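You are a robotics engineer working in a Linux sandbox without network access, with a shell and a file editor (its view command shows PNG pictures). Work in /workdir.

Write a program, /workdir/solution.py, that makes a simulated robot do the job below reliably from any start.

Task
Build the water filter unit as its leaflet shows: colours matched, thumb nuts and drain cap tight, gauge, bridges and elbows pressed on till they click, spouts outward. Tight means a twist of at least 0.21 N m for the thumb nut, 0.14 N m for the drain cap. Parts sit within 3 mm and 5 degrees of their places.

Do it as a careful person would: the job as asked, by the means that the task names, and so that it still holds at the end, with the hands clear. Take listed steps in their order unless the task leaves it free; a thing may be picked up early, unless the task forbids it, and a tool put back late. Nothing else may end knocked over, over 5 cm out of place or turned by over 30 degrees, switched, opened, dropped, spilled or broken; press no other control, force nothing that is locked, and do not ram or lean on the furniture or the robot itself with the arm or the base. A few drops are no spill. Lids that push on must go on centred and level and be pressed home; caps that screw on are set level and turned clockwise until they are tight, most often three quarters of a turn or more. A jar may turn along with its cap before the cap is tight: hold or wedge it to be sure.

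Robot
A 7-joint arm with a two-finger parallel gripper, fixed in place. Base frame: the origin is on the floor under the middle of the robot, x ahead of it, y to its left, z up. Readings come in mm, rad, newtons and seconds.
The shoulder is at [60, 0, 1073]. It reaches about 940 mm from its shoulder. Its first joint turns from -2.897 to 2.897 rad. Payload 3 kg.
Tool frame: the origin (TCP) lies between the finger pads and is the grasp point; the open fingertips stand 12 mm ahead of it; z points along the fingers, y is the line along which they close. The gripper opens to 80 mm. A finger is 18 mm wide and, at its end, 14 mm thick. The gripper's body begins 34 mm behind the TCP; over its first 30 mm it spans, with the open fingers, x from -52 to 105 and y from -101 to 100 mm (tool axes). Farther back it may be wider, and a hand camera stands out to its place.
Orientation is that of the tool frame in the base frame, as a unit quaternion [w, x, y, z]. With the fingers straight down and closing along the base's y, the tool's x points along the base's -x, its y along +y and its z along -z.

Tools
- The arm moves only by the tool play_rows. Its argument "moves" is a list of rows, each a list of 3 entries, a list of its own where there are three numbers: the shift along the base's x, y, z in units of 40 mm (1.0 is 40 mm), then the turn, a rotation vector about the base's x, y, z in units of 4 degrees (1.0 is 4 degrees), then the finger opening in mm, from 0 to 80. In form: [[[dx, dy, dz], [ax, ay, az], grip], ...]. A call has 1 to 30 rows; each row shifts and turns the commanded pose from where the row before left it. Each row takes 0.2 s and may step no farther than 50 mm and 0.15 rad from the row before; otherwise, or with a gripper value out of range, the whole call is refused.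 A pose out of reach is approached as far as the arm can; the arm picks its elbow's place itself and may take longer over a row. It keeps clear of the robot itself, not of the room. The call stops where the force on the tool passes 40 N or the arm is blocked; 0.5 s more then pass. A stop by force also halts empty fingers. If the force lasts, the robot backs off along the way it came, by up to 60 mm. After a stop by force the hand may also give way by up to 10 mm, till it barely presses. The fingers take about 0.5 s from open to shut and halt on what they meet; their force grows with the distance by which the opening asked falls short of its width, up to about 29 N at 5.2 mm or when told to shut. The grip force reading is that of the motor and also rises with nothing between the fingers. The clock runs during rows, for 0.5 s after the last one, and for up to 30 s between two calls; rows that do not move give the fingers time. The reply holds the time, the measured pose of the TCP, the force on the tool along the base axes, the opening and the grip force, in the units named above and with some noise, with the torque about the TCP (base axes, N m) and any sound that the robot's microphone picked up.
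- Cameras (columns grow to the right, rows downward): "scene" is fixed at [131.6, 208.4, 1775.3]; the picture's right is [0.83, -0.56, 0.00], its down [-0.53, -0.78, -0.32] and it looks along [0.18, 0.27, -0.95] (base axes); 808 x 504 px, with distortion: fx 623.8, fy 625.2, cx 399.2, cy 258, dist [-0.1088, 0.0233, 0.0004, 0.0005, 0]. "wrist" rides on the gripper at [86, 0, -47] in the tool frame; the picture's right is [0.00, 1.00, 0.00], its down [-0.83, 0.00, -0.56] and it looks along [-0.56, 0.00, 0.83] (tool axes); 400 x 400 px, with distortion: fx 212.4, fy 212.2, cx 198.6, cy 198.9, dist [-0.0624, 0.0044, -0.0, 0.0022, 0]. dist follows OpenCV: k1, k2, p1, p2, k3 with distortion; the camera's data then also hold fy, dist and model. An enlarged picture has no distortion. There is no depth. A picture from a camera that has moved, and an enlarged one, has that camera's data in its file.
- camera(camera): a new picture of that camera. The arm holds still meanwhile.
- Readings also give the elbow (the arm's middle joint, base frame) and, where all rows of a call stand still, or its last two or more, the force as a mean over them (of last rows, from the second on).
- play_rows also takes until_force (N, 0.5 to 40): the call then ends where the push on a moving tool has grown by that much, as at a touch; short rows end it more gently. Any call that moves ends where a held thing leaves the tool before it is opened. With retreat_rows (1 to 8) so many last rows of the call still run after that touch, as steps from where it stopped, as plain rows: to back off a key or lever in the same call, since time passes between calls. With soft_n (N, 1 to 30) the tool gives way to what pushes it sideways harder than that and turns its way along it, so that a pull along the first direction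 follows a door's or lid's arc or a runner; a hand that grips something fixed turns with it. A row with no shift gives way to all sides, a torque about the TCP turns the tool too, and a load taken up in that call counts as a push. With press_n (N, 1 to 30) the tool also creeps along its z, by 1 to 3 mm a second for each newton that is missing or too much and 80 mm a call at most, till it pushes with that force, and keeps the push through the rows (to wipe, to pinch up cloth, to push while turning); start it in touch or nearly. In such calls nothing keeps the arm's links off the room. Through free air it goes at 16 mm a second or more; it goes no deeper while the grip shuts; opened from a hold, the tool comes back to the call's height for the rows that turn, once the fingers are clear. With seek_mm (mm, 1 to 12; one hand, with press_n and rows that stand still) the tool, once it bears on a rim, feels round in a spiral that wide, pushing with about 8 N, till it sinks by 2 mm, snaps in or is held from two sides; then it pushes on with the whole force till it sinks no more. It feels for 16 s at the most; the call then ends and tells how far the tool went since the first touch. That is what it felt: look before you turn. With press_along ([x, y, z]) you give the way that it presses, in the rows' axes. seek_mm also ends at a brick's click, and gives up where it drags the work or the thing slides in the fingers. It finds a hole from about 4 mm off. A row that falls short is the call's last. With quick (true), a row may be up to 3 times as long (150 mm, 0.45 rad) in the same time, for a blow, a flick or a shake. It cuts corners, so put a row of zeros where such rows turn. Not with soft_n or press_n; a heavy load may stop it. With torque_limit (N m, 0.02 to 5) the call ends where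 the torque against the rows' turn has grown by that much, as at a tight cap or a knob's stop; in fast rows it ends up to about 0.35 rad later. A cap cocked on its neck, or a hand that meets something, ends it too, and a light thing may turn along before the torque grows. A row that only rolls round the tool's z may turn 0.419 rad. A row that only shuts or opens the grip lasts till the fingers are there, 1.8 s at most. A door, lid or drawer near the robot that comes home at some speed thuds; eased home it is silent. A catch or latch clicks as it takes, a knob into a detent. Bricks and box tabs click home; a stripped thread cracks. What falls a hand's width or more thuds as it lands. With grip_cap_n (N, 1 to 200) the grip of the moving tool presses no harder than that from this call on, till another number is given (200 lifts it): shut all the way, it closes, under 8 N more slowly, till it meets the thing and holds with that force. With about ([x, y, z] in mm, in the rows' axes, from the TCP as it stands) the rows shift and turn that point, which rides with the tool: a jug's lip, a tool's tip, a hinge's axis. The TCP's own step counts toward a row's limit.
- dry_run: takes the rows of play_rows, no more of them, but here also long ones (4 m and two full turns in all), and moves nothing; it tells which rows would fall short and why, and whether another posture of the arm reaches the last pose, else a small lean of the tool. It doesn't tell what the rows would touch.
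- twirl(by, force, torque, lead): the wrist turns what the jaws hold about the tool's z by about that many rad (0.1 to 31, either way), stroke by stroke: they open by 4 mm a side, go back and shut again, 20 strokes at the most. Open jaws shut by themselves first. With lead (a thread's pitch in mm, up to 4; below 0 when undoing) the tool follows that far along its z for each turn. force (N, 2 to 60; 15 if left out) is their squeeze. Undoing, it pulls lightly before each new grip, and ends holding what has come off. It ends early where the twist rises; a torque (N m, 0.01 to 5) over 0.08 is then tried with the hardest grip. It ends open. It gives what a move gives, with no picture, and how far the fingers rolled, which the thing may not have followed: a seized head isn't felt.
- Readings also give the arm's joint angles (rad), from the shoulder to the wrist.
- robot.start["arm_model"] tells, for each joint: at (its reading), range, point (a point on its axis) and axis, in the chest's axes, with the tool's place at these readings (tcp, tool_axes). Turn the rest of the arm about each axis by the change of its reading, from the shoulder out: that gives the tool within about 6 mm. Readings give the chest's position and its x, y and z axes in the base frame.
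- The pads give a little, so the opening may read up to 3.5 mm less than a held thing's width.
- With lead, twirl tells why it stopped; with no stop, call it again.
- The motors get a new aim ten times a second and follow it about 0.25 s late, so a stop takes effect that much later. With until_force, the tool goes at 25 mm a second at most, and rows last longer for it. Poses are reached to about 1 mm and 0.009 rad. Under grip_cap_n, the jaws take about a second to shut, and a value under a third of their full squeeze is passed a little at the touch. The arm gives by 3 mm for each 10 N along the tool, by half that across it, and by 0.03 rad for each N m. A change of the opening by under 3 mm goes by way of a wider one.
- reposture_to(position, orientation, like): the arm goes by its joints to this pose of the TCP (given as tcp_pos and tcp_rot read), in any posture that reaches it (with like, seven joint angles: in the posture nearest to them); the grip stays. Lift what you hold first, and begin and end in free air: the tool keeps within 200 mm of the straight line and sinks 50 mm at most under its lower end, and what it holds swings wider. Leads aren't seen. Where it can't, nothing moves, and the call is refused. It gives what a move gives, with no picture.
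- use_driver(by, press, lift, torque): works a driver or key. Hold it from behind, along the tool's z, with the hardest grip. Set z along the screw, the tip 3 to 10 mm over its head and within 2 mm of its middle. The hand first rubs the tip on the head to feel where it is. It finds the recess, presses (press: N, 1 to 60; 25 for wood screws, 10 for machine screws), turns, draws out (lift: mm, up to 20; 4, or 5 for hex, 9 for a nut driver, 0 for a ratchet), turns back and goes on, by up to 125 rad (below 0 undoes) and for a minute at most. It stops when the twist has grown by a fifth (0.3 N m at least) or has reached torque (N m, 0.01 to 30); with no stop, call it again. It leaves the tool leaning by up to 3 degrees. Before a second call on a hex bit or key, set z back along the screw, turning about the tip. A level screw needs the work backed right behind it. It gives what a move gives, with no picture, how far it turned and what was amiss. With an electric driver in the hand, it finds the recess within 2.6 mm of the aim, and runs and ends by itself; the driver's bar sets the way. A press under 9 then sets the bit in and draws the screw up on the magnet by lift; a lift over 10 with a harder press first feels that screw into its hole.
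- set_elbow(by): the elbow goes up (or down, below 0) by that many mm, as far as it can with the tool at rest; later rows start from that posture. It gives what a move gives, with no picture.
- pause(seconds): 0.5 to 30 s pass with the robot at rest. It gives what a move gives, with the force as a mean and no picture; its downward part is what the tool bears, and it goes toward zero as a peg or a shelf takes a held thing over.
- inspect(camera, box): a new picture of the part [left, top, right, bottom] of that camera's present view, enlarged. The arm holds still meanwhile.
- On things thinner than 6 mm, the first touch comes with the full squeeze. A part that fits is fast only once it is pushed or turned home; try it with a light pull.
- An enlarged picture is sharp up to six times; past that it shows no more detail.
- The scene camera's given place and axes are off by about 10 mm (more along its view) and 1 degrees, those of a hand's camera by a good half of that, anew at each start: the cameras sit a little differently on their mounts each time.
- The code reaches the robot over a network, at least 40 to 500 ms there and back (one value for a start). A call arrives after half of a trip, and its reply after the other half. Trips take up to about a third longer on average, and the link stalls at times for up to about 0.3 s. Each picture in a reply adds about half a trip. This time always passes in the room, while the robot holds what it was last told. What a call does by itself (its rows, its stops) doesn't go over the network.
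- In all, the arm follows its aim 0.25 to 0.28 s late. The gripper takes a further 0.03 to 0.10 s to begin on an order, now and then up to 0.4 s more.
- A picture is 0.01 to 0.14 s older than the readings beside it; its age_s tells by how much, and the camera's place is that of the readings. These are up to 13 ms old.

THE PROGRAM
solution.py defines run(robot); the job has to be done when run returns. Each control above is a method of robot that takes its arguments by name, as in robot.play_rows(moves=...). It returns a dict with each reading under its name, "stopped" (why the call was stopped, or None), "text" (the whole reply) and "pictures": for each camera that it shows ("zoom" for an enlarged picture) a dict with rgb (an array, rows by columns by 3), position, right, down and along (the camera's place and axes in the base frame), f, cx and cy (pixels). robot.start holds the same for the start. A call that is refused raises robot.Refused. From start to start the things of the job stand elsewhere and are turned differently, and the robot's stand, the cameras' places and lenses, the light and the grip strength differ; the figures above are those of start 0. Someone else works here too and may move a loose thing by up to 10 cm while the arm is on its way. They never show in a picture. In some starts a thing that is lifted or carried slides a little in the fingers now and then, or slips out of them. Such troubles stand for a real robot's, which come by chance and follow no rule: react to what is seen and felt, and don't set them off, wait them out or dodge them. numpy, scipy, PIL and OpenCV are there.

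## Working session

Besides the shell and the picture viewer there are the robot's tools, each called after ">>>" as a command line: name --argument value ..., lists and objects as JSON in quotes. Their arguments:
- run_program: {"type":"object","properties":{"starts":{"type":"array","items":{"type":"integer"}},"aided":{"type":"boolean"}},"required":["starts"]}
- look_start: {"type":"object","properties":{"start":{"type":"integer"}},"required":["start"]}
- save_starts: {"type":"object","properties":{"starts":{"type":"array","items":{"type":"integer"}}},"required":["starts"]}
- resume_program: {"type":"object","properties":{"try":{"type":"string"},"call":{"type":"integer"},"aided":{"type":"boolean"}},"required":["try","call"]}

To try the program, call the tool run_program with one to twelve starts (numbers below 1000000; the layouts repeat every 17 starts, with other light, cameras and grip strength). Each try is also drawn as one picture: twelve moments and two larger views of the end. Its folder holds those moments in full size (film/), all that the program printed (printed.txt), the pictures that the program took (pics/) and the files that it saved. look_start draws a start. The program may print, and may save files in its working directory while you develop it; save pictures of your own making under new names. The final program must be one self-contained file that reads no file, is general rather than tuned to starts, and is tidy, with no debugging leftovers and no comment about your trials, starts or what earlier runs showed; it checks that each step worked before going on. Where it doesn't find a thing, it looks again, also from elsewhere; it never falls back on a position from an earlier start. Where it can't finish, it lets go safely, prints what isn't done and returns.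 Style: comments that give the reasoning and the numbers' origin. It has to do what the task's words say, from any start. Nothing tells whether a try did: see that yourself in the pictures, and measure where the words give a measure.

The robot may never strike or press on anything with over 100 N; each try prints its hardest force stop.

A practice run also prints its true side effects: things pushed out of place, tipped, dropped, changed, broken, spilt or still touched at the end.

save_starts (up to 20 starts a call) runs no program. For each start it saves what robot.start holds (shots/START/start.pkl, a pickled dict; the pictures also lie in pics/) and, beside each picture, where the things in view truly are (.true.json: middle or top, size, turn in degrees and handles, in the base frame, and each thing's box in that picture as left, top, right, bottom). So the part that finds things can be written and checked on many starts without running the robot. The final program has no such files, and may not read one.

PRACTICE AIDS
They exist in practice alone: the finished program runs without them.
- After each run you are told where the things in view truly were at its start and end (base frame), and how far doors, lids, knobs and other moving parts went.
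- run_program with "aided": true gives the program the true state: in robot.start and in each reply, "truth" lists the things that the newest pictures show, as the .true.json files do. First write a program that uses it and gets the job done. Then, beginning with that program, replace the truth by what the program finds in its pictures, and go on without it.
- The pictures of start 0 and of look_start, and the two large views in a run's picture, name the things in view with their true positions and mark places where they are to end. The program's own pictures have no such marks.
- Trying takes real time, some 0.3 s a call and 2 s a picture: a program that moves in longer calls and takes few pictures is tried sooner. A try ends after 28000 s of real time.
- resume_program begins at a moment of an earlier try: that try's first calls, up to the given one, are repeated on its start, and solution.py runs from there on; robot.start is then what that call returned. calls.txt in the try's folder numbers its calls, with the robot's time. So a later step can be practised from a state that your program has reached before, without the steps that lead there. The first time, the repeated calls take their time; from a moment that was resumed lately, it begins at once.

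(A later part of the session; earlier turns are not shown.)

```bash
cd /workdir && cat src/20_arm.py src/30_parts.py src/32_steps.py src/40_room.py
```

```text
# ---------------------------------------------------------------- the arm's build

class Chain:
    """The arm's kinematics, from the model that the robot gives."""

    def __init__(self, start):
        model = start["arm_model"]
        chest = Pose(start["chest position"], np.array(start["chest axes"]).T)
        self.zero = np.array(model["at"])
        self.low, self.high = np.array(model["range"]).T
        self.points = chest(model["point"])
        self.axes = np.array([unit(a) for a in model["axis"]]) @ chest.R.T
        self.tool = chest @ Pose(model["tcp"], turn(rotvec(np.array(model["tool_axes"]).T)))
        self.cross = np.cross(np.eye(3), self.axes[:, None])
        self.shoulder = self.points[0]

    def forward(self, q):
        """For joint angles (n by 7): the joints' points and axes, the tool's place and axes."""
        q = np.atleast_2d(q) - self.zero
        R, t = np.broadcast_to(np.eye(3), (len(q), 3, 3)), np.zeros((len(q), 3))
        points, axes = [], []
        for i, K in enumerate(self.cross):
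            points.append(R @ self.points[i] + t)
            axes.append(R @ self.axes[i])
            R = R @ (np.eye(3) + np.sin(q[:, i, None, None]) * K
                     + (1 - np.cos(q[:, i, None, None])) * (K @ K))
            t = points[-1] - R @ self.points[i]
        return np.stack(points, 1), np.stack(axes, 1), R @ self.tool.p + t, R @ self.tool.R

    def solve(self, goals, seed=None):
        """Joint angles for each tool pose, and whether it is reached.

        The third joint stays at its seed, which keeps the elbow up, over the arm's plane.
        """
        p, R = np.array([g.p for g in goals]), np.array([g.R for g in goals])
        if seed is None:
            bearing = np.arctan2(*(p - self.shoulder).T[1::-1])
            middle = (self.low[6] + self.high[6]) / 2
            q = np.tile([0, 0.3, 0, 1.9, 0, 0.8, 0], (len(p), 1))
            q[:, 0] = bearing
            q[:, 6] = middle + wrap(bearing - np.arctan2(-R[:, 0, 1], R[:, 1, 1]) - middle)
        else:
            q = np.array(np.broadcast_to(seed, (len(p), 7)), float)
        # The arm is straight at 0.47 rad of the elbow; the wrist keeps a reserve for drift.
        low, high = self.low + [.1, .1, 0, .45, .1, .1, .2], self.high - [.1, .1, 0, .05, .1, .1, .2]
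        for _ in range(40):
            points, axes, tcp, tool = self.forward(q)
            miss = np.hstack([(p - tcp) / 200, rotvec(R @ tool.transpose(0, 2, 1))])
            if np.abs(miss).max() < 1e-3:
                break
            slopes = np.concatenate([np.cross(axes, tcp[:, None] - points) / 200, axes], 2)
            slopes[:, 2] = 0
            normal = slopes.transpose(0, 2, 1) @ slopes + 1e-3 * np.eye(6)
            step = (slopes @ np.linalg.solve(normal, miss[..., None]))[..., 0]
            step *= 0.4 / np.maximum(np.abs(step).max(1, keepdims=True), 0.4)
            q = np.clip(q + step, low, high)
        return q, np.abs(miss).max(1) < 3e-3

    def balls(self, q, opening):
        """Balls (x, y, z, radius) that cover the fingers, the hand and the arm, per posture."""
        points, axes, tcp, R = self.forward(q)
        finger = FINGER_BALLS + [0, opening / 2, 0, 0]
        fingers, hand = (in_frames(b, tcp, R) for b in
                         (np.vstack([finger, finger * [1, -1, 1, 1]]), HAND_BALLS))
        wrist = np.stack([axes[:, 4], axes[:, 5], np.cross(axes[:, 4], axes[:, 5])], 2)
        return fingers, hand, in_frames(FOREARM_BALLS, points[:, 5], wrist)


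def grid(*values):
    return np.array(list(itertools.product(*map(np.atleast_1d, values))), float)


def in_frames(balls, origins, axes):
    centres = balls[:, :3] @ axes.transpose(0, 2, 1) + origins[:, None]
    return np.concatenate([centres, np.broadcast_to(balls[:, 3:], (*centres.shape[:2], 1))], 2)


# The robot's shape: the gripper's given sizes, the rest as the cameras show it.
FINGERTIP = 12.3
FINGER_BALLS = np.vstack([grid([-5, 5], [4, 10], [8.3, 1, -5], 4)]
                         + [grid([-5, 5], 9 + 0.64 * back, -back, 5) for back in (5, 12, 19, 26, 33)])
HAND_BALLS = np.vstack([
    grid([-21, -7, 7, 21], np.linspace(-92, 92, 15), -44, 10.5),  # the palm
    grid(0, np.linspace(-72, 72, 5), [-68, -98], 32),             # the body
    grid(-41, [-11, 11], [-51, -68, -85], 13),                    # the box at its back
    grid([79, 94], [-10, 10], [-51, -66], 13), [(52, 0, -80, 22)],  # the camera on its stalk
    grid(-48, [-48, 48], -115, 22), grid(0, 0, [-140, -190, -245], 47)])  # the last link
# From the wrist's centre: along the forearm, along the wrist's axis, across both.
FOREARM_BALLS = np.array([(0, -20, 0, 54), (0, 20, 0, 54), (0, 80, 0, 54), (-50, 80, 0, 52),
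                          (-100, 75, 0, 48), (-150, 55, 0, 48), (-200, 20, 0, 58),
                          (-250, 0, 0, 60), (-310, 0, 0, 62), (-384, 0, 0, 65)], float)


def finger_solids(opening):
    """What the gripper hides from its own camera, in the tool's frame."""
    solids = [block((-29, 29), (-102, 102), (-126, -36), None)]
    for side in (-1, 1):
        for half, corners in ((8, [(0, 12.3), (13.5, 12.3), (0, -8.5), (14, -8.5)]),
                              (10, [(7, -5), (15, -1), (20, -37), (38, -37)])):
            solids.append(Solid([(x, side * (opening / 2 + y), z)
                                 for x in (-half, half) for y, z in corners], None))
    return solids


def hand_axes(yaw, lean=0.0):
    """The fingers point down and, with lean, toward yaw; the camera is on the far side of that."""
    return turn(yaw * UP) @ turn([0, -lean, 0]) @ np.diag([-1.0, 1, -1])


# ---------------------------------------------------------------- moving

class Setback(Exception):
    """A try went wrong in a way that a fresh look and another try may mend."""


class Arm:
    """Moves the tool and keeps the newest readings."""

    def __init__(self, robot):
        self.robot, self.state = robot, robot.start
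        self.chain = Chain(robot.start)
        self.grip = float(np.clip(robot.start["width"], 0, 80))
        self.clicks, self.at_rest = 0, False

    @property
    def pose(self):
        w, x, y, z = self.state["tcp_rot"]
        return Pose(self.state["tcp_pos"], Rotation.from_quat([x, y, z, w]).as_matrix())

    @property
    def q(self):
        return np.array(self.state["joint angles"], float)

    @property
    def width(self):
        return self.state["width"]

    def call(self, name, **arguments):
        """Runs a control; tells whether it ran to its end."""
        self.state = getattr(self.robot, name)(**arguments)
        heard = "".join(re.findall(r"heard:.*", self.state["text"]))
        self.clicks += bool(re.search("snap|click", heard))
        self.at_rest = name == "pause"
        return not self.state["stopped"]

    def rest(self):
        """The arm still creeps by some tenths of a mm when a move returns."""
        if not self.at_rest:
            self.call("pause", seconds=0.5)

    def play(self, steps, **how):
        """Plays (shift, turn) steps as rows, whose units are 40 mm and 4 degrees."""
        rows = [[(np.asarray(shift) / 40).tolist(), (np.asarray(spin) / (4 * DEG)).tolist(),
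                 self.grip] for shift, spin in steps]
        return all(self.call("play_rows", moves=rows[i:i + 30], **how)
                   for i in range(0, len(rows), 30))

    def follow(self, poses, step=40.0, **how):
        """Goes through these poses on straight lines, in rows of at most step mm and 0.14 rad."""
        steps = []
        for a, b in zip([self.pose] + poses, poses):
            shift, spin = b.p - a.p, rotvec(b.R @ a.R.T)
            n = int(max(np.linalg.norm(shift) / step, np.linalg.norm(spin) / 0.14)) + 1
            steps += [(shift / n, spin / n)] * n
        return self.play(steps, **how)

    def rise(self, by, step=30.0, **how):
        return self.follow([self.pose.shifted(by * UP)], step, **how)

    def stand(self, rows, **how):
        return self.play([(np.zeros(3), np.zeros(3))] * rows, **how)

    def fingers(self, opening):
        self.grip = float(np.clip(opening, 0, 80))
        self.stand(1)

    def settle(self, goal, q=None, within=0.45):
        """Rows end up to some mm off; moves by the joints end within half a mm or so."""
        x, y, z, w = Rotation.from_matrix(goal.R).as_quat()
        aim = goal.p.copy()
        for _ in range(5):
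            try:
                if not self.call("reposture_to", position=aim.tolist(), orientation=[w, x, y, z],
                                 like=(self.q if q is None else q).tolist()):
                    return False
            except self.robot.Refused:
                return self.follow([goal], 10)
            if within < 1:
                self.rest()
            miss = self.pose.p - goal.p
            if np.linalg.norm(miss * [1, 1, 0.6]) < within or np.linalg.norm(miss) > 3 + within:
                break
            aim -= 0.4 * miss
        return np.linalg.norm(miss) < 1.5 + within
# ---------------------------------------------------------------- the kit
# Sizes are as measured in close pictures. Each part's origin is the middle of its foot.

@dataclass(eq=False)
class Kind:
    name: str
    solids: list
    paints: tuple      # the colours by which it is found
    width: float       # between the pads
    grips: tuple       # the TCP's usual height over its foot, and a higher one for tight places
    period: float = 0  # the turn after which it looks the same; 0 for round things
    count: int = 1
    lean: float = 1.0  # how far the hand may lean on it
    twist: float = 0   # the torque (N m) at which it counts as tight, if it is screwed on

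    @cached_property
    def paint_middle(self):
        hulls = [ConvexHull(s.points) for s in self.solids if s.colour == self.paints[0]]
        return np.average([h.points.mean(0) for h in hulls], 0, [h.volume for h in hulls])


def cartridge(colour):
    return Kind(f"{colour} cartridge", [
        lathe([(24.4, 22.2), (120.2, 22.2)], colour), lathe([(0, 22), (24.4, 22)], "plastic"),
        lathe([(120.2, 22), (126, 22), (130, 18)], "plastic"),
        lathe([(130, 7), (147, 7), (148.7, 5.5)], "plastic")], (colour, "plastic"), 44, (117, 124))


def pipe_leg(x, colour):
    return lathe([(0, 8.5), (28, 8.5), (30, 6.5)], colour, (x, 0, 0))


def elbow(colour):
    return Kind(f"{colour} elbow", [
        pipe_leg(0, colour), lathe([(0, 6), (17, 6)], colour, (0, 0, 22.5), True),
        lathe([(17, 4), (22.7, 4)], "plastic", (0, 0, 22.5), True)], (colour, "plastic"), 17, (20, 27), 2 * np.pi)


CAP = Kind("drain cap", [lathe([(0, 13.4), (18, 13.4)], "black")], ("black",), 27, (15.5, 21), twist=0.14)
GAUGE = Kind("gauge", [lathe([(28, 16.5), (28.3, 16.5)], "white"), lathe([(14, 19), (28, 19)], "steel"),
                       lathe([(0, 11.5), (14, 11.5)], "stem")], ("white",), 38, (23, 30))
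CARTRIDGES = {colour: cartridge(colour) for colour in ("orange", "black", "teal", "green")}
RING = Kind("seal ring", [lathe([(0, 13), (0.5, 13.5), (7.3, 13.5), (7.8, 13)], "red"),
                          lathe([(7.8, 7.5), (7.9, 7.5)], None)], ("red",), 27, (13.6,), count=4)
HEAD = Kind("head", [block((-156, 156), (-21, 21), (0, 22), "white")]
            + [block(xs, (-21, 21), (22, 22.3), colour)
               for xs, colour in (((-124, -106), "red"), ((106, 124), "blue"))]
            + [lathe([(22, 4), (33, 4), (34, 3)], "steel", (x, 0, 0))
               for x in (-96, -72, -40, -16, 16, 40, 72, 96)],
            ("red", "blue", "white"), 42, (18, 25), 2 * np.pi, lean=0.1)
NUT = Kind("thumb nut", [lathe([(5.5, 15), (15, 15)], "brass"), lathe([(0, 8), (5.5, 8)], "brass")],
           ("brass",), 30, (15, 20), count=2, twist=0.21)
BRIDGE = Kind("bridge", [pipe_leg(-16, "yellow"), pipe_leg(16, "yellow"),
                         lathe([(-16, 7), (16, 7)], "yellow", (0, 0, 22), True)], ("yellow",),
              14, (21, 28), np.pi, 3)
ELBOWS = {colour: elbow(colour) for colour in ("red", "blue")}
KINDS = [HEAD, *CARTRIDGES.values(), GAUGE, CAP, BRIDGE, NUT, RING, *ELBOWS.values()]

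# The base's frame: x runs from IN to OUT, z is the height over the bench.
PLATE_TOP, SOCKET_TOP, SHOULDER, SPIGOT_TOP = 26.0, 42.0, 156.0, 174.7
HEAD_SEAT, HEAD_TOP, NIPPLE_TOP, STUD_TOP = 164.6, 186.6, 198.6, 203.0
ROW_Y, SOCKET_XS, POST_XS = 24.0, (-84, -28, 28, 84), (-142, 142)
LABEL_SPOTS = np.array([(-134, -34, 26.4), (134, -34, 26.4)])
LABELS = [block((x - 12, x + 12), (y - 12, y + 12), (z - 0.1, z), colour)
          for (x, y, z), colour in zip(LABEL_SPOTS, ("red", "blue"))]
PLATE = block((-160, 160), (-60, 60), (0, PLATE_TOP), "plate")
FITTINGS = ([lathe([(26, 26.7), (SOCKET_TOP, 26.7)], "socket", (x, ROW_Y, 0)) for x in SOCKET_XS]
            + [lathe(profile, "post", (x, ROW_Y, 0)) for x in POST_XS for profile in
               ([(26, 7), (HEAD_SEAT, 7)], [(HEAD_SEAT, 4), (STUD_TOP, 4)])])
BASE = Kind("base", [*LABELS, PLATE, *FITTINGS], ("red", "blue"), 120, (), 2 * np.pi)


@dataclass(eq=False)
class Thing:
    kind: Kind
    pose: Pose

    @property
    def solids(self):
        return placed(self.kind.solids, self.pose)

    @property
    def hiders(self):
        return placed(self.kind.solids, self.pose, hide=True)
@dataclass(eq=False)
class Step:
    kind: Kind
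    seat: Pose    # where the part's foot ends, in the base's frame
    mouth: float  # the height at which its foot meets the socket, spigot or stud
    host: Kind    # what carries that socket, spigot or stud


def leaflet(colours):
    """The leaflet's steps 2 to 8; within each, the order is free."""
    def row(kind, x, seat, mouth, host, yaw=0.0):
        return Step(kind, Pose.flat(x, ROW_Y, seat, yaw), mouth, host)

    sockets = [(x, CARTRIDGES[colour]) for x, colour in zip(SOCKET_XS, colours)]
    return [[Step(CAP, Pose((58, -33, 28)), 36, BASE), Step(GAUGE, Pose((-58, -33, PLATE_TOP)), 38, BASE)],
            [row(kind, x, PLATE_TOP, SOCKET_TOP, BASE) for x, kind in sockets],
            [row(RING, x, SHOULDER, SPIGOT_TOP, kind) for x, kind in sockets],
            [row(HEAD, 0, HEAD_SEAT, STUD_TOP, BASE)],
            [row(NUT, x, HEAD_TOP, STUD_TOP, BASE) for x in POST_XS],
            [row(BRIDGE, x, HEAD_TOP, NIPPLE_TOP, HEAD) for x in (-56, 0, 56)],
            [row(ELBOWS["red"], -96, HEAD_TOP, NIPPLE_TOP, HEAD, np.pi),
             row(ELBOWS["blue"], 96, HEAD_TOP, NIPPLE_TOP, HEAD)]]
# ---------------------------------------------------------------- room to move
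# What stands on the bench is a set of upright columns with rounded boxes for their plan:
# x, y, yaw, half length, half width, rounding, top. Since they are solid from the bench up,
# a hand that is clear at its lowest point was clear all the way down.

NEED = np.array([1.5, 4.0, 10.0])   # least gaps for fingers, hand and arm, given how well each is placed
WANT = np.array([8.0, 20.0, 35.0])  # beyond these, more room counts for nothing


def columns_of(solids):
    rows = []
    for solid in solids:
        plan = solid.points[:, :2].astype(np.float32)
        (x, y), (a, b), angle = cv2.minAreaRect(plan)
        is_round = cv2.contourArea(cv2.convexHull(plan)) < 0.85 * a * b
        r = min(a, b) / 2 * is_round
        rows.append((x, y, angle * DEG, a / 2 - r, b / 2 - r, r, solid.points[:, 2].max()))
    return np.reshape(rows, (-1, 7))


def gaps(balls, columns, reach=40.0):
    """For each set of balls (sets by balls by 4), the least distance to a column, up to reach."""
    size = balls[..., 3:] + reach
    low, high = (balls[..., :3] - size).min((0, 1)), (balls[..., :3] + size).max((0, 1))
    span = np.hypot(columns[:, 3:4], columns[:, 4:5]) + columns[:, 5:6]
    columns = columns[np.all((columns[:, :2] + span > low[:2]) & (columns[:, :2] - span < high[:2]), 1)
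                      & (columns[:, 6] > low[2])]
    x, y, yaw, a, b, r, top = columns.astype(np.float32).T
    least = []
    for one in balls.astype(np.float32):
        dx, dy, dz = one[:, :1] - x, one[:, 1:2] - y, one[:, 2:3] - top
        u = np.abs(dx * np.cos(yaw) + dy * np.sin(yaw)) - a
        v = np.abs(dy * np.cos(yaw) - dx * np.sin(yaw)) - b
        side = np.hypot(np.maximum(u, 0), np.maximum(v, 0)) + np.minimum(np.maximum(u, v), 0) - r
        gap = np.hypot(np.maximum(side, 0), np.maximum(dz, 0)) + np.minimum(np.maximum(side, dz), 0)
        least.append(np.min(gap - one[:, 3:], initial=reach))
    return np.array(least)


def strain(room):
    """0 where there is all the room wanted, 1 for each gap that is barely enough, inf below."""
    short = np.maximum(WANT - room, 0) / (WANT - NEED)
    return np.where((room < NEED).any(-1), np.inf, np.square(short).sum(-1))
```

```bash
cd /workdir && cat src/50_sight.py src/51_find.py src/52_relief.py
```

```text
# ---------------------------------------------------------------- seeing

class Eyes:
    """Takes pictures and corrects what the robot says of the hand camera's place."""

    def __init__(self, robot, arm):
        self.robot, self.arm = robot, arm
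        self.lens = View(robot.start["pictures"]["wrist"])
        self.mount = arm.pose.inv() @ self.lens.given
        self.offset, self.fix = np.zeros(3), np.zeros(6)
        self.gain = np.ones(3, np.float32)

    def develop(self, picture):
        view = View({**picture, "position": picture["position"] - self.offset}, self.fix)
        view.tool = self.arm.pose
        view.hiders = placed(finger_solids(self.arm.width), view.tool, hide=True)
        view.balance(self.gain)
        return view

    def wide(self):
        self.arm.rest()
        return self.develop(self.robot.camera(camera="wrist")["pictures"]["wrist"])

    def zoom(self, points, margin):
        """An enlarged picture of these points and margin mm about them; 68 px is the sharpest."""
        self.arm.rest()
        camera = (self.arm.pose @ self.mount).nudged(self.fix)
        points = np.atleast_2d(points)
        uv = self.lens.project(points, camera)
        depth = max(((points - camera.p) @ camera.R[:, 2]).min(), 30)
        size = self.lens.size.min()
        half = np.clip(np.ptp(uv, axis=0).max() / 2 + margin * self.lens.f[0] / depth, 34, size / 2)
        middle = np.clip((uv.min(0) + uv.max(0)) / 2, half, size - half)
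        box = [int(a) for a in (*(middle - half), *(middle + half))]
        return self.develop(self.robot.inspect(camera="wrist", box=box)["pictures"]["zoom"])

    def scene(self):
        view = View(self.robot.camera(camera="scene")["pictures"]["scene"])
        view.balance()
        return view

    def pose_for(self, point, axes, z):
        """The tool's pose with these axes and at the level z whose camera looks straight at the point."""
        along = axes @ self.mount.R[:, 2]
        place = point - axes @ self.mount.p
        return Pose(place + along * (z - place[2]) / along[2], axes)

    def calibrate(self, views, base):
        """Fits the camera's mount and the base's pose to many views of the two labels."""
        # The camera's given place and the TCP's reading differ by a steady mm or so.
        slopes = np.vstack([np.hstack([v.tool.R, np.eye(3)]) for v in views] + [0.1 * np.eye(6)[3:]])
        apart = np.concatenate([v.given.p - v.tool.p for v in views] + [np.zeros(3)])
        self.mount.p, self.offset = np.split(np.linalg.lstsq(slopes, apart, rcond=None)[0], 2)
        seen = []
        for view in views:
            view.given = view.given.shifted(-self.offset)
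            for spot, label in zip(LABEL_SPOTS, LABELS):
                places, areas = blobs(view, label.colour, base(spot)[2])
                miss = np.linalg.norm(places - base(spot), axis=1) + 1e3 * (abs(areas - 520) > 200)
                if miss.min(initial=1e3) < 30:
                    seen.append((view, spot, view.project(places[miss.argmin()])))
        if len(seen) < 6:
            raise Setback("the base's labels were seen too seldom")

        def pose_of(x):
            return base.nudged([*x[:3], 0, 0, x[3]])

        def camera_of(view, x):
            return view.given.nudged(x[4:])

        def misses(x):
            return np.concatenate([x / prior] + [
                (view.project(pose_of(x)(spot), camera_of(view, x)) - uv) / view.px_per_mm(base(spot))
                for view, spot, uv in seen])

        prior = np.array([20, 20, 20, 0.1, 6, 6, 6, 0.012, 0.012, 0.012])
        x = least_squares(misses, np.zeros(10), x_scale=prior, loss="soft_l1").x
        x, share = fit(views, BASE.solids, BASE.paints, pose_of, x, prior, (3, 1.5, 1, 1),
                       camera_of=camera_of)
        if share < 0.5:
            raise Setback("the views of the base's labels disagree")
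        self.fix = x[4:]
        return pose_of(x)


def blobs(view, colour, z, free=1):
    """The middles and areas of this paint's patches, taken to lie at the level z."""
    mask = (view.paint(colour) > 0.5).astype(np.uint8) & free
    _, _, stats, middles = cv2.connectedComponentsWithStats(mask)
    keep = stats[1:, cv2.CC_STAT_AREA] >= 4
    places = view.on_level(middles[1:][keep], z)
    scale = np.array([view.px_per_mm(p) for p in places])
    return places, stats[1:, cv2.CC_STAT_AREA][keep] / scale ** 2


def find_base(views, level):
    """A red and a blue label the right way apart on a dark plate; None if there is no such pair."""
    reds, blues = ([p for view in views for p, area in zip(*blobs(view, label.colour, level + PLATE_TOP))
                    if 120 < area < 900] for label in LABELS)
    plate = grid(np.linspace(-110, 110, 12), [-45, -30, -15, 0], PLATE_TOP)
    best, most = None, 0.45
    for red, blue in itertools.product(reds, blues):
        misfit = abs(np.linalg.norm(blue - red) / np.ptp(LABEL_SPOTS[:, 0]) - 1)
        if misfit > 0.08:
            continue
        pose = Pose.flat(*((red + blue) / 2), np.arctan2(*(blue - red)[1::-1]))
        pose = pose @ Pose(-LABEL_SPOTS.mean(0))
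        dark = np.zeros(len(plate), bool)
        for view in views:
            uv = view.project(pose(plate))
            rgb = view.sample(uv[None])[0]
            dark |= view.inside(uv) & (rgb.max(1) < 0.8 * view.grey) & (np.ptp(rgb, axis=1) < 0.3 * rgb.max(1))
        if dark.mean() - 3 * misfit > most:
            best, most = pose, dark.mean() - 3 * misfit
    return best
# ---------------------------------------------------------------- finding the parts

SURE = 0.62  # real parts score about 0.7 to 1, look-alikes in the leaflet or in shadows less


def contrast(view, thing, free):
    """How much more of the thing's paints there is within their outlines than around (up to 1).

    Only the free pixels count; None if too little of the thing is in sight.
    """
    paints, solids = [paint for paint in thing.kind.paints if paint in PAINTS], thing.solids
    uv = view.project(np.vstack([s.points for s in solids if s.colour in paints]))
    if view.inside(uv).mean() < 0.6:
        return None
    model = np.zeros(free.shape, np.uint8)
    # The cameras look down, so higher pieces cover lower ones.
    for solid in sorted(solids, key=lambda s: s.points[:, 2].max()):
        view.fill(model, solid, 1 + (*paints, solid.colour).index(solid.colour))
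    rim = 2 * int(5 * view.px_per_mm(thing.pose.p)) + 1
    shares = []
    for i, paint in enumerate(paints):
        want = (model == i + 1).astype(np.uint8)
        within = cv2.erode(want, cv2.getStructuringElement(cv2.MORPH_CROSS, (3, 3)))
        around = (cv2.dilate(want, np.ones((rim, rim))) - want) & free & (model == 0)
        if np.count_nonzero(within & free) > max(0.6 * np.count_nonzero(within), 8):
            shares.append(cv2.mean(view.paint(paint), within & free)[0] - cv2.mean(view.paint(paint), around)[0])
    return np.mean(shares) if shares else None


class Search:
    """Looks for things in a set of pictures, past the things that are already known."""

    def __init__(self, views, known):
        self.hiders = [solid for thing in known for solid in thing.hiders]
        self.free = {view: 1 - view.cover(self.hiders + view.hiders) for view in views}

    def ratings(self, thing, views=None):
        rated = [(contrast(view, thing, self.free[view]), view) for view in views or self.free]
        return sorted((pair for pair in rated if pair[0] is not None), key=lambda pair: -pair[0])

    def score(self, thing, views=None):
        """Unknown things hide it in some views, so the better ones count. None if it is out of sight."""
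        shares = [share for share, _ in self.ratings(thing, views)]
        return np.percentile(shares, 60) if shares else None

    def climbed(self, thing):
        """The thing slid on its level for as long as its score rises."""
        views = [view for _, view in self.ratings(thing)]
        views = views[::len(views) // 6 + 1]
        for step in (8, 8, 8, 4, 4):
            near = [Thing(thing.kind, thing.pose.shifted(by)) for by in step * grid([0, -1, 1], [0, -1, 1], 0)]
            thing = max(near, key=lambda thing: sum(share for share, _ in self.ratings(thing, views)))
        return thing

    def refined(self, thing, reaches):
        """The thing slid and turned on its level until it fits, and the share of outline that does."""
        def pose_of(x):
            return Pose(thing.pose.p + [x[0], x[1], 0], turn(x[2] * UP) @ thing.pose.R)

        views = [view for _, view in self.ratings(thing)[:6]] or list(self.free)
        spin = 0.5 if thing.kind.period or thing.pose.tilt > 0.5 else 1e-4
        x, share = fit(views, thing.kind.solids, thing.kind.paints, pose_of, np.zeros(3),
                       np.array([30, 30, spin]), reaches, self.hiders)
        return Thing(thing.kind, pose_of(x)), share

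    def patches(self, colour, z):
        """The middles of this paint's patches on whose place most views agree, the surest first."""
        places = [blobs(view, colour, z, free) for view, free in self.free.items()]
        places = np.vstack([middles[(areas > 60) & (areas < 9000)] for middles, areas in places])
        around = places[:, None] + grid([-6, 0, 6], [-6, 0, 6], 0)
        votes, seen = np.zeros((2, len(places)))
        for view, free in self.free.items():
            uv = view.project(around)
            u, v = np.clip(uv.round().astype(int), 0, view.size - 1).transpose(2, 0, 1)
            counts = view.inside(uv) * free[v, u]
            votes += np.sum(counts * view.paint(colour)[v, u], 1)
            seen += counts.sum(1)
        agreement, kept = votes / (seen + 3), []
        for i in np.argsort(-agreement):
            if agreement[i] > 0.25 and all(np.linalg.norm(places[i] - other) > 16 for other in kept):
                kept.append(np.median(places[np.linalg.norm(places - places[i], axis=1) < 20], axis=0))
        return kept

    def guesses(self, kind, level):
        """Groups of poses; each group stands for one place where such a thing may be."""
        if kind is HEAD:
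            reds, blues = (self.patches(colour, level + 22) for colour in ("red", "blue"))
            return [[Pose.flat(*(red + blue)[:2] / 2, level, np.arctan2(*(blue - red)[1::-1]))]
                    for red, blue in itertools.product(reds, blues)
                    if abs(np.linalg.norm(blue - red) - 230) < 15]
        middle = kind.paint_middle
        yaws = np.arange(0, max(kind.period, 1e-3) - 1e-6, 30 * DEG)
        return [[Pose.flat(*place, yaw) @ Pose(-middle) for yaw in yaws]
                for place in self.patches(kind.paints[0], level + middle[2])]

    def find(self, kind, level, allowed):
        """The things of this kind at allowed places, with their scores, the best first."""
        rough = []
        for poses in self.guesses(kind, level):
            things = [Thing(kind, pose) for pose in poses if allowed(pose.p)]
            if things:
                views = [view for _, view in self.ratings(things[0])[:4]]
                thing = max(things, key=lambda thing: self.score(thing, views) or 0) if things[1:] else things[0]
                rough.append((self.score(thing) or 0, thing))
        kept = []
        for _, thing in sorted(rough, key=lambda pair: -pair[0])[:kind.count + 2]:
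            thing, _ = self.refined(self.climbed(thing), (7, 5, 3))
            if all(np.linalg.norm(thing.pose.p - other.pose.p) > 20 for _, other in kept):
                kept.append((self.score(thing) or 0, thing))
        return sorted(kept, key=lambda pair: -pair[0])
# ---------------------------------------------------------------- the furniture's shape

def straightened(view):
    """The picture's fine detail without distortion, where it is valid, and its camera matrix."""
    K = np.array([[view.f[0], 0, view.c[0]], [0, view.f[1], view.c[1]], [0, 0, 1]])
    # Ratios to the neighbourhood don't depend on the exposure.
    detail = np.log(cv2.GaussianBlur(view.rgb.astype(np.float32), (0, 0), 0.6) + 20)
    detail -= cv2.GaussianBlur(detail, (0, 0), 3)
    valid = cv2.undistort(1 - view.cover(view.hiders), K, view.dist)
    return cv2.undistort(detail, K, view.dist), cv2.erode(valid, np.ones((13, 13))), K


def stereo_points(views, level, free):
    """Points on textured surfaces, for the first picture's free pixels, from others taken some cm off.

    Each height is tried in turn: at the right one, all pictures agree around a pixel.
    """
    def power(image):
        return cv2.blur(cv2.transform(image * image, np.ones((1, 3))), (7, 7))

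    (first, valid, K), eye = straightened(views[0]), views[0].pose
    free = cv2.erode(cv2.undistort(free, K, views[0].dist), np.ones((7, 7)))
    to_rays, contrast = eye.R @ np.linalg.inv(K), power(first) + 1e-4
    # Even steps in parallax, of about half a pixel, from below the bench to near the camera.
    drops = 1 / np.linspace(1 / (eye.p[2] - level + 60), 1 / 130, 130)
    cost = np.zeros((len(drops), *valid.shape), np.float32)
    for view in views[1:]:
        other, other_valid, K = straightened(view)
        for i, drop in enumerate(drops):
            plane = np.eye(3) - np.outer(eye.p - view.pose.p, UP) / drop
            moved, seen = (cv2.warpPerspective(image, K @ view.pose.R.T @ plane @ to_rays, valid.shape[::-1],
                                               flags=cv2.INTER_LINEAR | cv2.WARP_INVERSE_MAP)
                           for image in (other, other_valid))
            cost[i] += np.where(seen, power(first - moved) / contrast, 1) / (len(views) - 1)
    # Only edges themselves count, as the window smears them over their surroundings.
    rows, columns = np.nonzero(valid & free & (np.linalg.norm(first, axis=2) > 0.08))
    cost = cost[:, rows, columns]
    best = cost.argmin(0)
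    rival = np.where(np.abs(np.arange(len(drops))[:, None] - best) > 5, cost, 9).min(0)
    sure = (cost.min(0) < np.minimum(0.28, 0.5 * rival)) & (best > 0)
    rays = np.column_stack([columns, rows, np.ones(len(rows))])[sure] @ to_rays.T
    return eye.p - rays * (drops[best[sure]] / rays[:, 2])[:, None]


def furniture_columns(points, base, known):
    """Columns for what the points show beside the known things' columns."""
    cell, layer = 12.0, 4.0
    edges, heights = np.arange(-660, 661, cell), np.arange(10, 340, layer)
    counts = np.histogramdd(base.inv()(points), (edges, edges, heights))[0]
    middles = base(grid(edges[:-1] + cell / 2, edges[:-1] + cell / 2, 0))
    # Stereo smears a thing by about 10 mm.
    beside = gaps(np.append(middles, np.zeros((len(middles), 1)), 1)[:, None], known) > 14
    counts *= beside.reshape(*counts.shape[:2], 1)
    # False matches come in small clumps; real surfaces give hundreds of points.
    solid = (counts > 1) & (uniform_filter(counts, (3, 3, 7), mode="constant") * 63 > 40)
    tops = (solid * heights[1:]).max(2).astype(np.float32)
    # Plain patches between the edges give no points, so gaps of a few cm are filled.
    tops = cv2.morphologyEx(tops, cv2.MORPH_CLOSE, np.ones((5, 5))).ravel() * beside
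    # The tips of tall things are often missed. For the smear, the columns are slimmer than their cells.
    tops += 0.15 * np.maximum(tops - 50, 0)
    return np.array([(x, y, 0, 0, 0, 2, base.p[2] + top) for (x, y, _), top in zip(middles, tops) if top]).reshape(-1, 7)
```

```bash
cd /workdir && cat src/60_plan.py src/62_grips.py src/70_job.py
```

```text
# ---------------------------------------------------------------- planning

class Bench:
    """What is known to stand where."""

    def __init__(self, shoulder):
        # A first guess at the bench's height; the views of the base's labels measure it.
        self.base = Thing(BASE, Pose((0, 0, 740.0)))
        self.loose, self.fitted = [], []
        self.area = None  # a polygon that surely lies on the bench
        # Till the bench is surveyed, all of it counts as being as high as a standing leaflet.
        self.furniture = np.array([[0, 0, 0, 2000, 2000, 0, self.level + 270]])
        self.trunk = np.array([[*shoulder[:2], 0, 0, 0, 110, shoulder[2] + 60]])

    @property
    def level(self):
        return self.base.pose.p[2]

    def things(self, without=()):
        return [thing for thing in [self.base] + self.fitted + self.loose if thing not in without]

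    def columns(self, without=(), extra=()):
        return np.vstack([self.furniture, self.trunk]
                         + [columns_of(thing.solids) for thing in self.things(without) + list(extra)])

    def move_base(self, pose):
        shift = pose @ self.base.pose.inv()
        for thing in [self.base] + self.fitted:
            thing.pose = shift @ thing.pose


class Pilot:
    """Chooses postures and paths that keep the robot clear of what is on the bench."""

    def __init__(self, arm, bench):
        self.arm, self.bench, self.chain = arm, bench, arm.chain

    def bearing(self, point):
        return np.arctan2(*(point - self.chain.shoulder)[1::-1])

    def room(self, q, opening, columns):
        """The gaps of fingers, hand and arm in each posture.

        What the fingertips stay above, such as the bench or a part's seat, doesn't cramp them.
        """
        fingers, hand, arm = self.chain.balls(q, opening)
        tips = (fingers[..., 2] - fingers[..., 3]).min()
        over = [(b[..., 2] - b[..., 3]).min(1) - self.bench.level for b in (hand, arm)]
        return np.column_stack([gaps(fingers, columns[columns[:, 6] > tips]),
                                np.minimum(gaps(hand, columns), over[0]),
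                                np.minimum(gaps(arm, columns), over[1])])

    def rate(self, goals, opening, columns):
        """The posture for each tool pose, and its strain."""
        q, reached = self.chain.solve(goals)
        cost = np.full(len(goals), np.inf)
        if reached.any():
            cost[reached] = strain(self.room(q[reached], opening, columns))
        return q, cost

    def route(self, goal, q, load):
        """The lowest way to the goal: straight up, across by the joints and straight down."""
        start, columns = self.arm.pose, self.bench.columns()
        for height in np.arange(max(start.p[2], goal.p[2]), self.bench.level + 520, 20):
            tops = [Pose((*pose.p[:2], height), pose.R) for pose in (start, goal)]
            ends, reached = self.chain.solve(tops, [self.arm.q, q])
            if not reached[1]:
                continue
            rows = int(max(np.abs(ends[1] - ends[0]) / [.05, .07, .1, .07, .1, .1, .12])) + 1
            path = np.linspace(*ends, 3 * rows + 1)
            *_, tcp, R = self.chain.forward(path)
            room = np.min([gaps(balls, columns) for balls in self.chain.balls(path, self.arm.grip)
                           + (() if load is None else (in_frames(load, tcp, R),))])
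            if room > 18:
                return tops[0], [Pose(*p) for p in zip(tcp[3:-1:3], R[3:-1:3])] + tops[1:], ends[1]
        raise Setback("no clear way there")

    def travel(self, goal, q, load=None):
        """Goes to the goal in the posture q; load holds balls for a thing in the hand."""
        top, across, posture = self.route(goal, q, load)
        if not (self.arm.follow([top] + across) and self.arm.settle(across[-1], posture, within=4)
                and (across[-1].p[2] < goal.p[2] + 1 or self.arm.follow([goal]))):
            raise Setback("stopped on the way")

    def visit(self, goals):
        """Goes to the first of these poses that has room; False if none has."""
        q, cost = self.rate(goals, self.arm.grip, self.bench.columns())
        for i in np.flatnonzero(cost < 0.5)[:1]:
            self.travel(goals[i], q[i])
            return True
        return False
# ---------------------------------------------------------------- choosing grips

RELEASE = 9.0   # how much wider than a part the fingers open to let it go, or to take it in a tight place
AWKWARD = 0.9   # from this cost on, a part is better moved to an open place first


@dataclass
class Reach:
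    """A pose of the tool, the arm's posture there and how awkward that is."""
    tool: Pose
    q: np.ndarray
    opening: float
    cost: float


@dataclass
class Move:
    """A way to take a thing to its seat or, with no step, to a free place on the bench."""
    thing: Thing
    pick: Reach = None
    place: Reach = None
    cost: float = np.inf
    step: Step = None

    @property
    def goal(self):
        return self.place.tool @ self.pick.tool.inv() @ self.thing.pose


def cheapest(options):
    return min(options, key=lambda option: option.cost)


def spins(period):
    """The turns about its axis after which a part looks the same."""
    return [Pose.flat(0, 0, 0, yaw) for yaw in np.arange(0, 2 * np.pi - 1e-6, period or 15 * DEG)]


def grips(kind, upright):
    """The tool's poses on a part, in the part's frame, with their costs, the cheapest first.

    The flat pads keep a part as it stood, so the hand may lean, which lengthens its reach.
    """
    options = []
    for lean, (rank, height) in itertools.product(np.array([0, -10, 10, -20, 20, -30, -40]) * DEG,
                                                  enumerate(kind.grips)):
        if abs(lean) <= (0 if upright else kind.lean):
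            # The fingers' lowest corner stays a good mm over the part's foot.
            height = max(height, FINGERTIP * np.cos(lean) + 9 * np.sin(abs(lean)) + 1.3)
            options += [(Pose(height * UP, hand_axes(yaw, lean)), 0.6 * lean ** 2 + 0.15 * rank)
                        for yaw in ((0, np.pi) if kind.period > np.pi else (0,))]
    return sorted(options, key=lambda option: option[1])


class Planner:
    """Decides which part is moved next, and finds grips with room at both ends of its way."""

    def __init__(self, pilot):
        self.pilot, self.bench = pilot, pilot.bench
        self.checked = set()

    def reach(self, poses, grip, openings, columns):
        """The least awkward way to hold a part so, in one of these poses; wider openings are safer."""
        tools, chain = [pose @ grip for pose in poses], self.pilot.chain
        q, reached = chain.solve(tools)
        # A wrist near its stops or a nearly straight elbow leaves little freedom to correct.
        costs = np.tile(0.1 * ((q - (chain.low + chain.high) / 2)[:, 6] / 2.5) ** 4
                        + 0.3 * ramp(q[:, 3], 1.0, 0.5) + np.where(reached, 0, np.inf), (len(openings), 1))
        for rank, opening in enumerate(openings if reached.any() else ()):
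            costs[rank, reached] += 0.15 * rank + strain(self.pilot.room(q[reached], opening, columns))
        rank, best = np.unravel_index(np.argmin(costs), costs.shape)
        return Reach(tools[best], q[best], openings[rank], costs[rank, best])

    def move(self, thing, goals, columns, step=None):
        """The best way to bring the thing to one of the goals; its cost is inf if there is none."""
        kind, best = thing.kind, Move(thing)
        for grip, cost in grips(kind, upright=bool(step and kind.twist)):
            if cost >= best.cost - 0.1:
                break
            pick = self.reach([thing.pose @ spin for spin in spins(kind.period)], grip,
                              (kind.width + 2 * RELEASE, kind.width + RELEASE), columns)
            if cost + pick.cost < best.cost:
                place = self.reach(goals, grip, (kind.width + RELEASE,), columns) if goals else Reach(None, None, 0, 0)
                best = cheapest([best, Move(thing, pick, place, cost + pick.cost + place.cost, step)])
        return best

    def fitting(self, thing, step, columns):
        seats = [self.bench.base.pose @ step.seat @ spin for spin in spins(step.kind.period)]
        return self.move(thing, seats, columns, step)

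    def later(self, thing, steps, without=()):
        """The cost of fitting the thing once its turn has come and the unit has grown."""
        turn_of = {step.kind: n for n, group in enumerate(steps) for step in group}
        n = turn_of[thing.kind]
        step = next(step for step in steps[n] if step.kind is thing.kind)
        gone = [other for other in self.bench.loose if turn_of[other.kind] < n]
        seated = [Thing(s.kind, self.bench.base.pose @ s.seat) for s in sum(steps[:n + 1], []) if s is not step]
        return self.fitting(thing, step, self.bench.columns([thing, *gone, *without], seated)).cost

    def free_places(self, thing):
        """Places on the bench within easy reach, the roomiest first."""
        bench = self.bench
        places = bench.base.pose(grid(np.arange(-400, 400, 15), np.arange(-300, 300, 15), 0))
        away = np.linalg.norm((places - self.pilot.chain.shoulder)[:, :2], axis=1)
        places = places[(away > 280) & (away < 680)
                        & [cv2.pointPolygonTest(bench.area, tuple(p[:2]), False) > 0 for p in places]]
        balls = np.append(places, np.zeros((len(places), 1)), 1)[:, None]
        columns = bench.columns([thing])
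        # The fingers need room from all things, the hand, which is thrice as wide, from tall ones.
        tall = columns[:, 6] > bench.level + (60 if thing.kind.grips[0] < 60 else 0)
        room = np.minimum(gaps(balls, columns, 90), gaps(balls, columns[tall], 270) / 3 + 10)
        while room.max() > 32:
            place = places[room.argmax()]
            room[np.linalg.norm(places - place, axis=1) < 50] = 0
            yield place

    def aside(self, thing, steps, benefit=lambda moved: 0):
        """A move to a free place from which the thing will be easy to fit; benefit adds to its cost."""
        kind, best = thing.kind, Move(thing)
        columns = self.bench.columns([thing])
        if self.move(thing, None, columns).cost == np.inf:
            return best
        for place in itertools.islice(self.free_places(thing), 8):
            for yaw in np.arange(0, min(kind.period, np.pi) or 0.1, 30 * DEG) + self.bench.base.pose.yaw:
                moved = Thing(kind, Pose.flat(*place, yaw))
                cost = self.later(moved, steps, [thing])
                if cost < min(best.cost, AWKWARD):
                    move = self.move(thing, [moved.pose @ spin for spin in spins(min(kind.period, np.pi))], columns)
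                    move.cost += cost + benefit(moved)
                    best = cheapest([best, move])
                    if move.cost < np.inf and move.cost - move.pick.cost < 0.6:
                        return best
        return best

    def unblocking(self, thing, steps):
        """A move that clears away a loose part that keeps the hand from the thing."""
        def cost(without, extra=()):
            return self.move(thing, None, self.bench.columns([thing, *without], extra)).cost

        near = sorted((other for other in self.bench.loose if other is not thing and other.kind is not HEAD),
                      key=lambda other: np.linalg.norm(other.pose.p - thing.pose.p))[:5]
        now = cost([])
        for blockers in [*itertools.combinations(near, 1), *itertools.combinations(near, 2)]:
            if cost(blockers) < min(now - 0.6, 2.5):
                for blocker in blockers:
                    move = self.aside(blocker, steps, lambda moved: cost(blockers, [moved]) - cost(blockers))
                    if move.cost < np.inf:
                        return move
        return Move(thing)

    def relief(self, thing, steps, cost):
        """A move that gets round fitting the thing at this cost, if there is one."""
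        move = self.aside(thing, steps)
        if move.cost == np.inf or move.pick.cost > 1.5:
            clearing = self.unblocking(thing, steps)
            if clearing.cost < np.inf:
                return clearing
        return move if move.cost < np.inf and move.pick.cost < cost - 0.3 else Move(thing)

    def next_move(self, steps):
        """steps holds what remains of the leaflet, in groups."""
        order = [step.kind for step in sum(steps, [])]
        # What the growing unit would shut in is first set down in the open.
        for thing in sorted(set(self.bench.loose) - self.checked, key=lambda t: (order.index(t.kind), *t.pose.p)):
            cost = self.later(thing, steps)
            move = self.relief(thing, steps, cost) if cost > AWKWARD else Move(thing)
            if move.cost < np.inf:
                return move
            self.checked.add(thing)
        moves = [self.fitting(thing, step, self.bench.columns([thing]))
                 for kind in dict.fromkeys(step.kind for step in steps[0])
                 for step in [next(step for step in steps[0] if step.kind is kind)]
                 for thing in self.bench.loose if thing.kind is kind]
        best = cheapest(moves)
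        if best.cost == np.inf:
            best = cheapest([self.relief(move.thing, steps, np.inf) for move in moves])
        return best
# ---------------------------------------------------------------- getting to know the bench

class Scout:
    """Finds the base, the parts and whatever else is in the way."""

    def __init__(self, eyes, pilot):
        self.eyes, self.pilot, self.arm, self.bench = eyes, pilot, pilot.arm, pilot.bench

    def look_down_on(self, point, height, yaws=(0,), leans=(-15, -25, -5, 5)):
        """Brings the hand to that height over the bench, its camera looking at the point.

        Yaws count in degrees from the arm's own direction; the first that can be reached is taken.
        """
        return self.pilot.visit([
            self.eyes.pose_for(point, hand_axes(self.pilot.bearing(point) + yaw * DEG, lean * DEG),
                               self.bench.level + height) for yaw, lean in itertools.product(yaws, leans)])

    def locate_base(self):
        """The scene camera shows roughly where the base is, unless the arm is in its way."""
        views = [View(picture) for picture in self.eyes.robot.start["pictures"].values()]
        for view in views:
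            view.balance()
        self.arm.fingers(80)
        self.arm.rise(max(self.bench.level + 350 - self.arm.pose.p[2], 0))
        ahead = self.pilot.bearing(self.arm.pose.p)
        for swing in (0, -60, 60, -100, 100):
            if swing:
                yaw = ahead + swing * DEG
                spot = Pose.flat(*self.pilot.chain.shoulder[:2], self.bench.level + 400, yaw)([380, 0, 0])
                self.pilot.visit([Pose(spot, hand_axes(yaw))])
                views = [self.eyes.scene(), self.eyes.wide()]
            pose = find_base(views, self.bench.level)
            if pose and self.look_down_on(pose.p, 350):
                view = self.eyes.wide()
                view.balance()
                self.eyes.gain = view.gain
                pose = find_base([view], self.bench.level)
                if pose:
                    self.bench.base.pose = pose
                    return
        raise Setback("the base was not found")

    def calibrate(self):
        """Views from all round, and steep and slanted ones, part the camera's errors from the base's."""
        base, views = self.bench.base.pose, []
        for yaws, leans, height in (((0,), (-34, -25, -15), 315), ((-75, -60), (-10, -20, -30), 315),
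                                    ((0,), (10, 0), 315), ((50,), (-25, -15, -5), 420),
                                    ((100, 80), (0, -12, -25), 315), ((175, 160), (-20, -30, -40), 315)):
            if self.look_down_on(base(LABEL_SPOTS.mean(0)), height, yaws, leans):
                views += [self.eyes.zoom(base(spot), 45) for spot in LABEL_SPOTS]
        self.bench.base.pose = self.eyes.calibrate(views, base)

    def survey(self, yaws=(0,)):
        """Pictures the bench all round the base, and finds the missing parts and the furniture."""
        bench, groups = self.bench, []
        for aim in ((-290, 130), (-300, -80), (0, -100), (230, -80), (230, 150), (130, 330), (0, 150), (-200, 330)):
            if self.look_down_on(bench.base.pose([*aim, 0]), 370, yaws, (-22, -15, -5, 5)):
                first, group = self.arm.pose, [self.eyes.wide()]
                # Two steps at right angles let edges of any direction show their parallax.
                for side in (-1, 1):
                    self.arm.settle(first.shifted(first.R @ [50, side * 35, 0] * [1, 1, 0]), within=4)
                    group.append(self.eyes.wide())
                groups.append(group)
        views = sum(groups, [])
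        self.find_missing(views)
        free = Search(views, bench.things()).free
        points = np.vstack([stereo_points(group, bench.level, free[group[0]]) for group in groups])
        known = np.vstack([columns_of(thing.solids) for thing in bench.things()])
        bench.furniture = furniture_columns(points, bench.base.pose, known)
        return views

    def missing(self, kind):
        return kind.count - sum(thing.kind is kind for thing in self.bench.things())

    def find_missing(self, views):
        def allowed(place):
            return np.linalg.norm(place - self.bench.base.pose.p) < 520

        for kind in KINDS:
            if self.missing(kind):
                found = Search(views, self.bench.things()).find(kind, self.bench.level, allowed)
                print(kind.name, [round(s, 2) for s, _ in found[:kind.count + 1]], end='; ')
                self.bench.loose += [thing for score, thing in found[:self.missing(kind)] if score > SURE]

    def socket_colours(self, views):
        """The cartridges' colours from IN to OUT; black is the socket that shows none of the others."""
        around = np.arange(24) * np.pi / 12
        rim = np.column_stack([25 * np.cos(around), 25 * np.sin(around), np.full(24, SOCKET_TOP)])
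        votes = {}
        for x, colour in itertools.product(SOCKET_XS, CARTRIDGES):
            points = self.bench.base.pose(rim + [x, ROW_Y, 0])
            votes[x, colour] = colour in HUES and sum(
                likeness(view.sample(uv[None]), colour).mean()
                for view in views for uv in [view.project(points)] if view.inside(uv).all())
        return max(itertools.permutations(CARTRIDGES),
                   key=lambda order: sum(votes[pair] for pair in zip(SOCKET_XS, order)))


def run(robot):
    arm = Arm(robot)
    scout = Scout(Eyes(robot, arm), Pilot(arm, Bench(arm.chain.shoulder)))
    scout.locate_base()
    scout.calibrate()
    print(scout.bench.base.pose.p, scout.bench.base.pose.yaw / DEG, scout.eyes.fix)
    DEV['survey'] = dict(base=(scout.bench.base.pose.p, scout.bench.base.pose.R), fix=scout.eyes.fix, offset=scout.eyes.offset, gain=scout.eyes.gain)
    views = scout.survey()
    print(scout.socket_colours(views), len(views))
    DEV['things'] = [(t.kind.name, t.pose.p, t.pose.R) for t in scout.bench.things()]
    DEV['furniture'] = scout.bench.furniture
```

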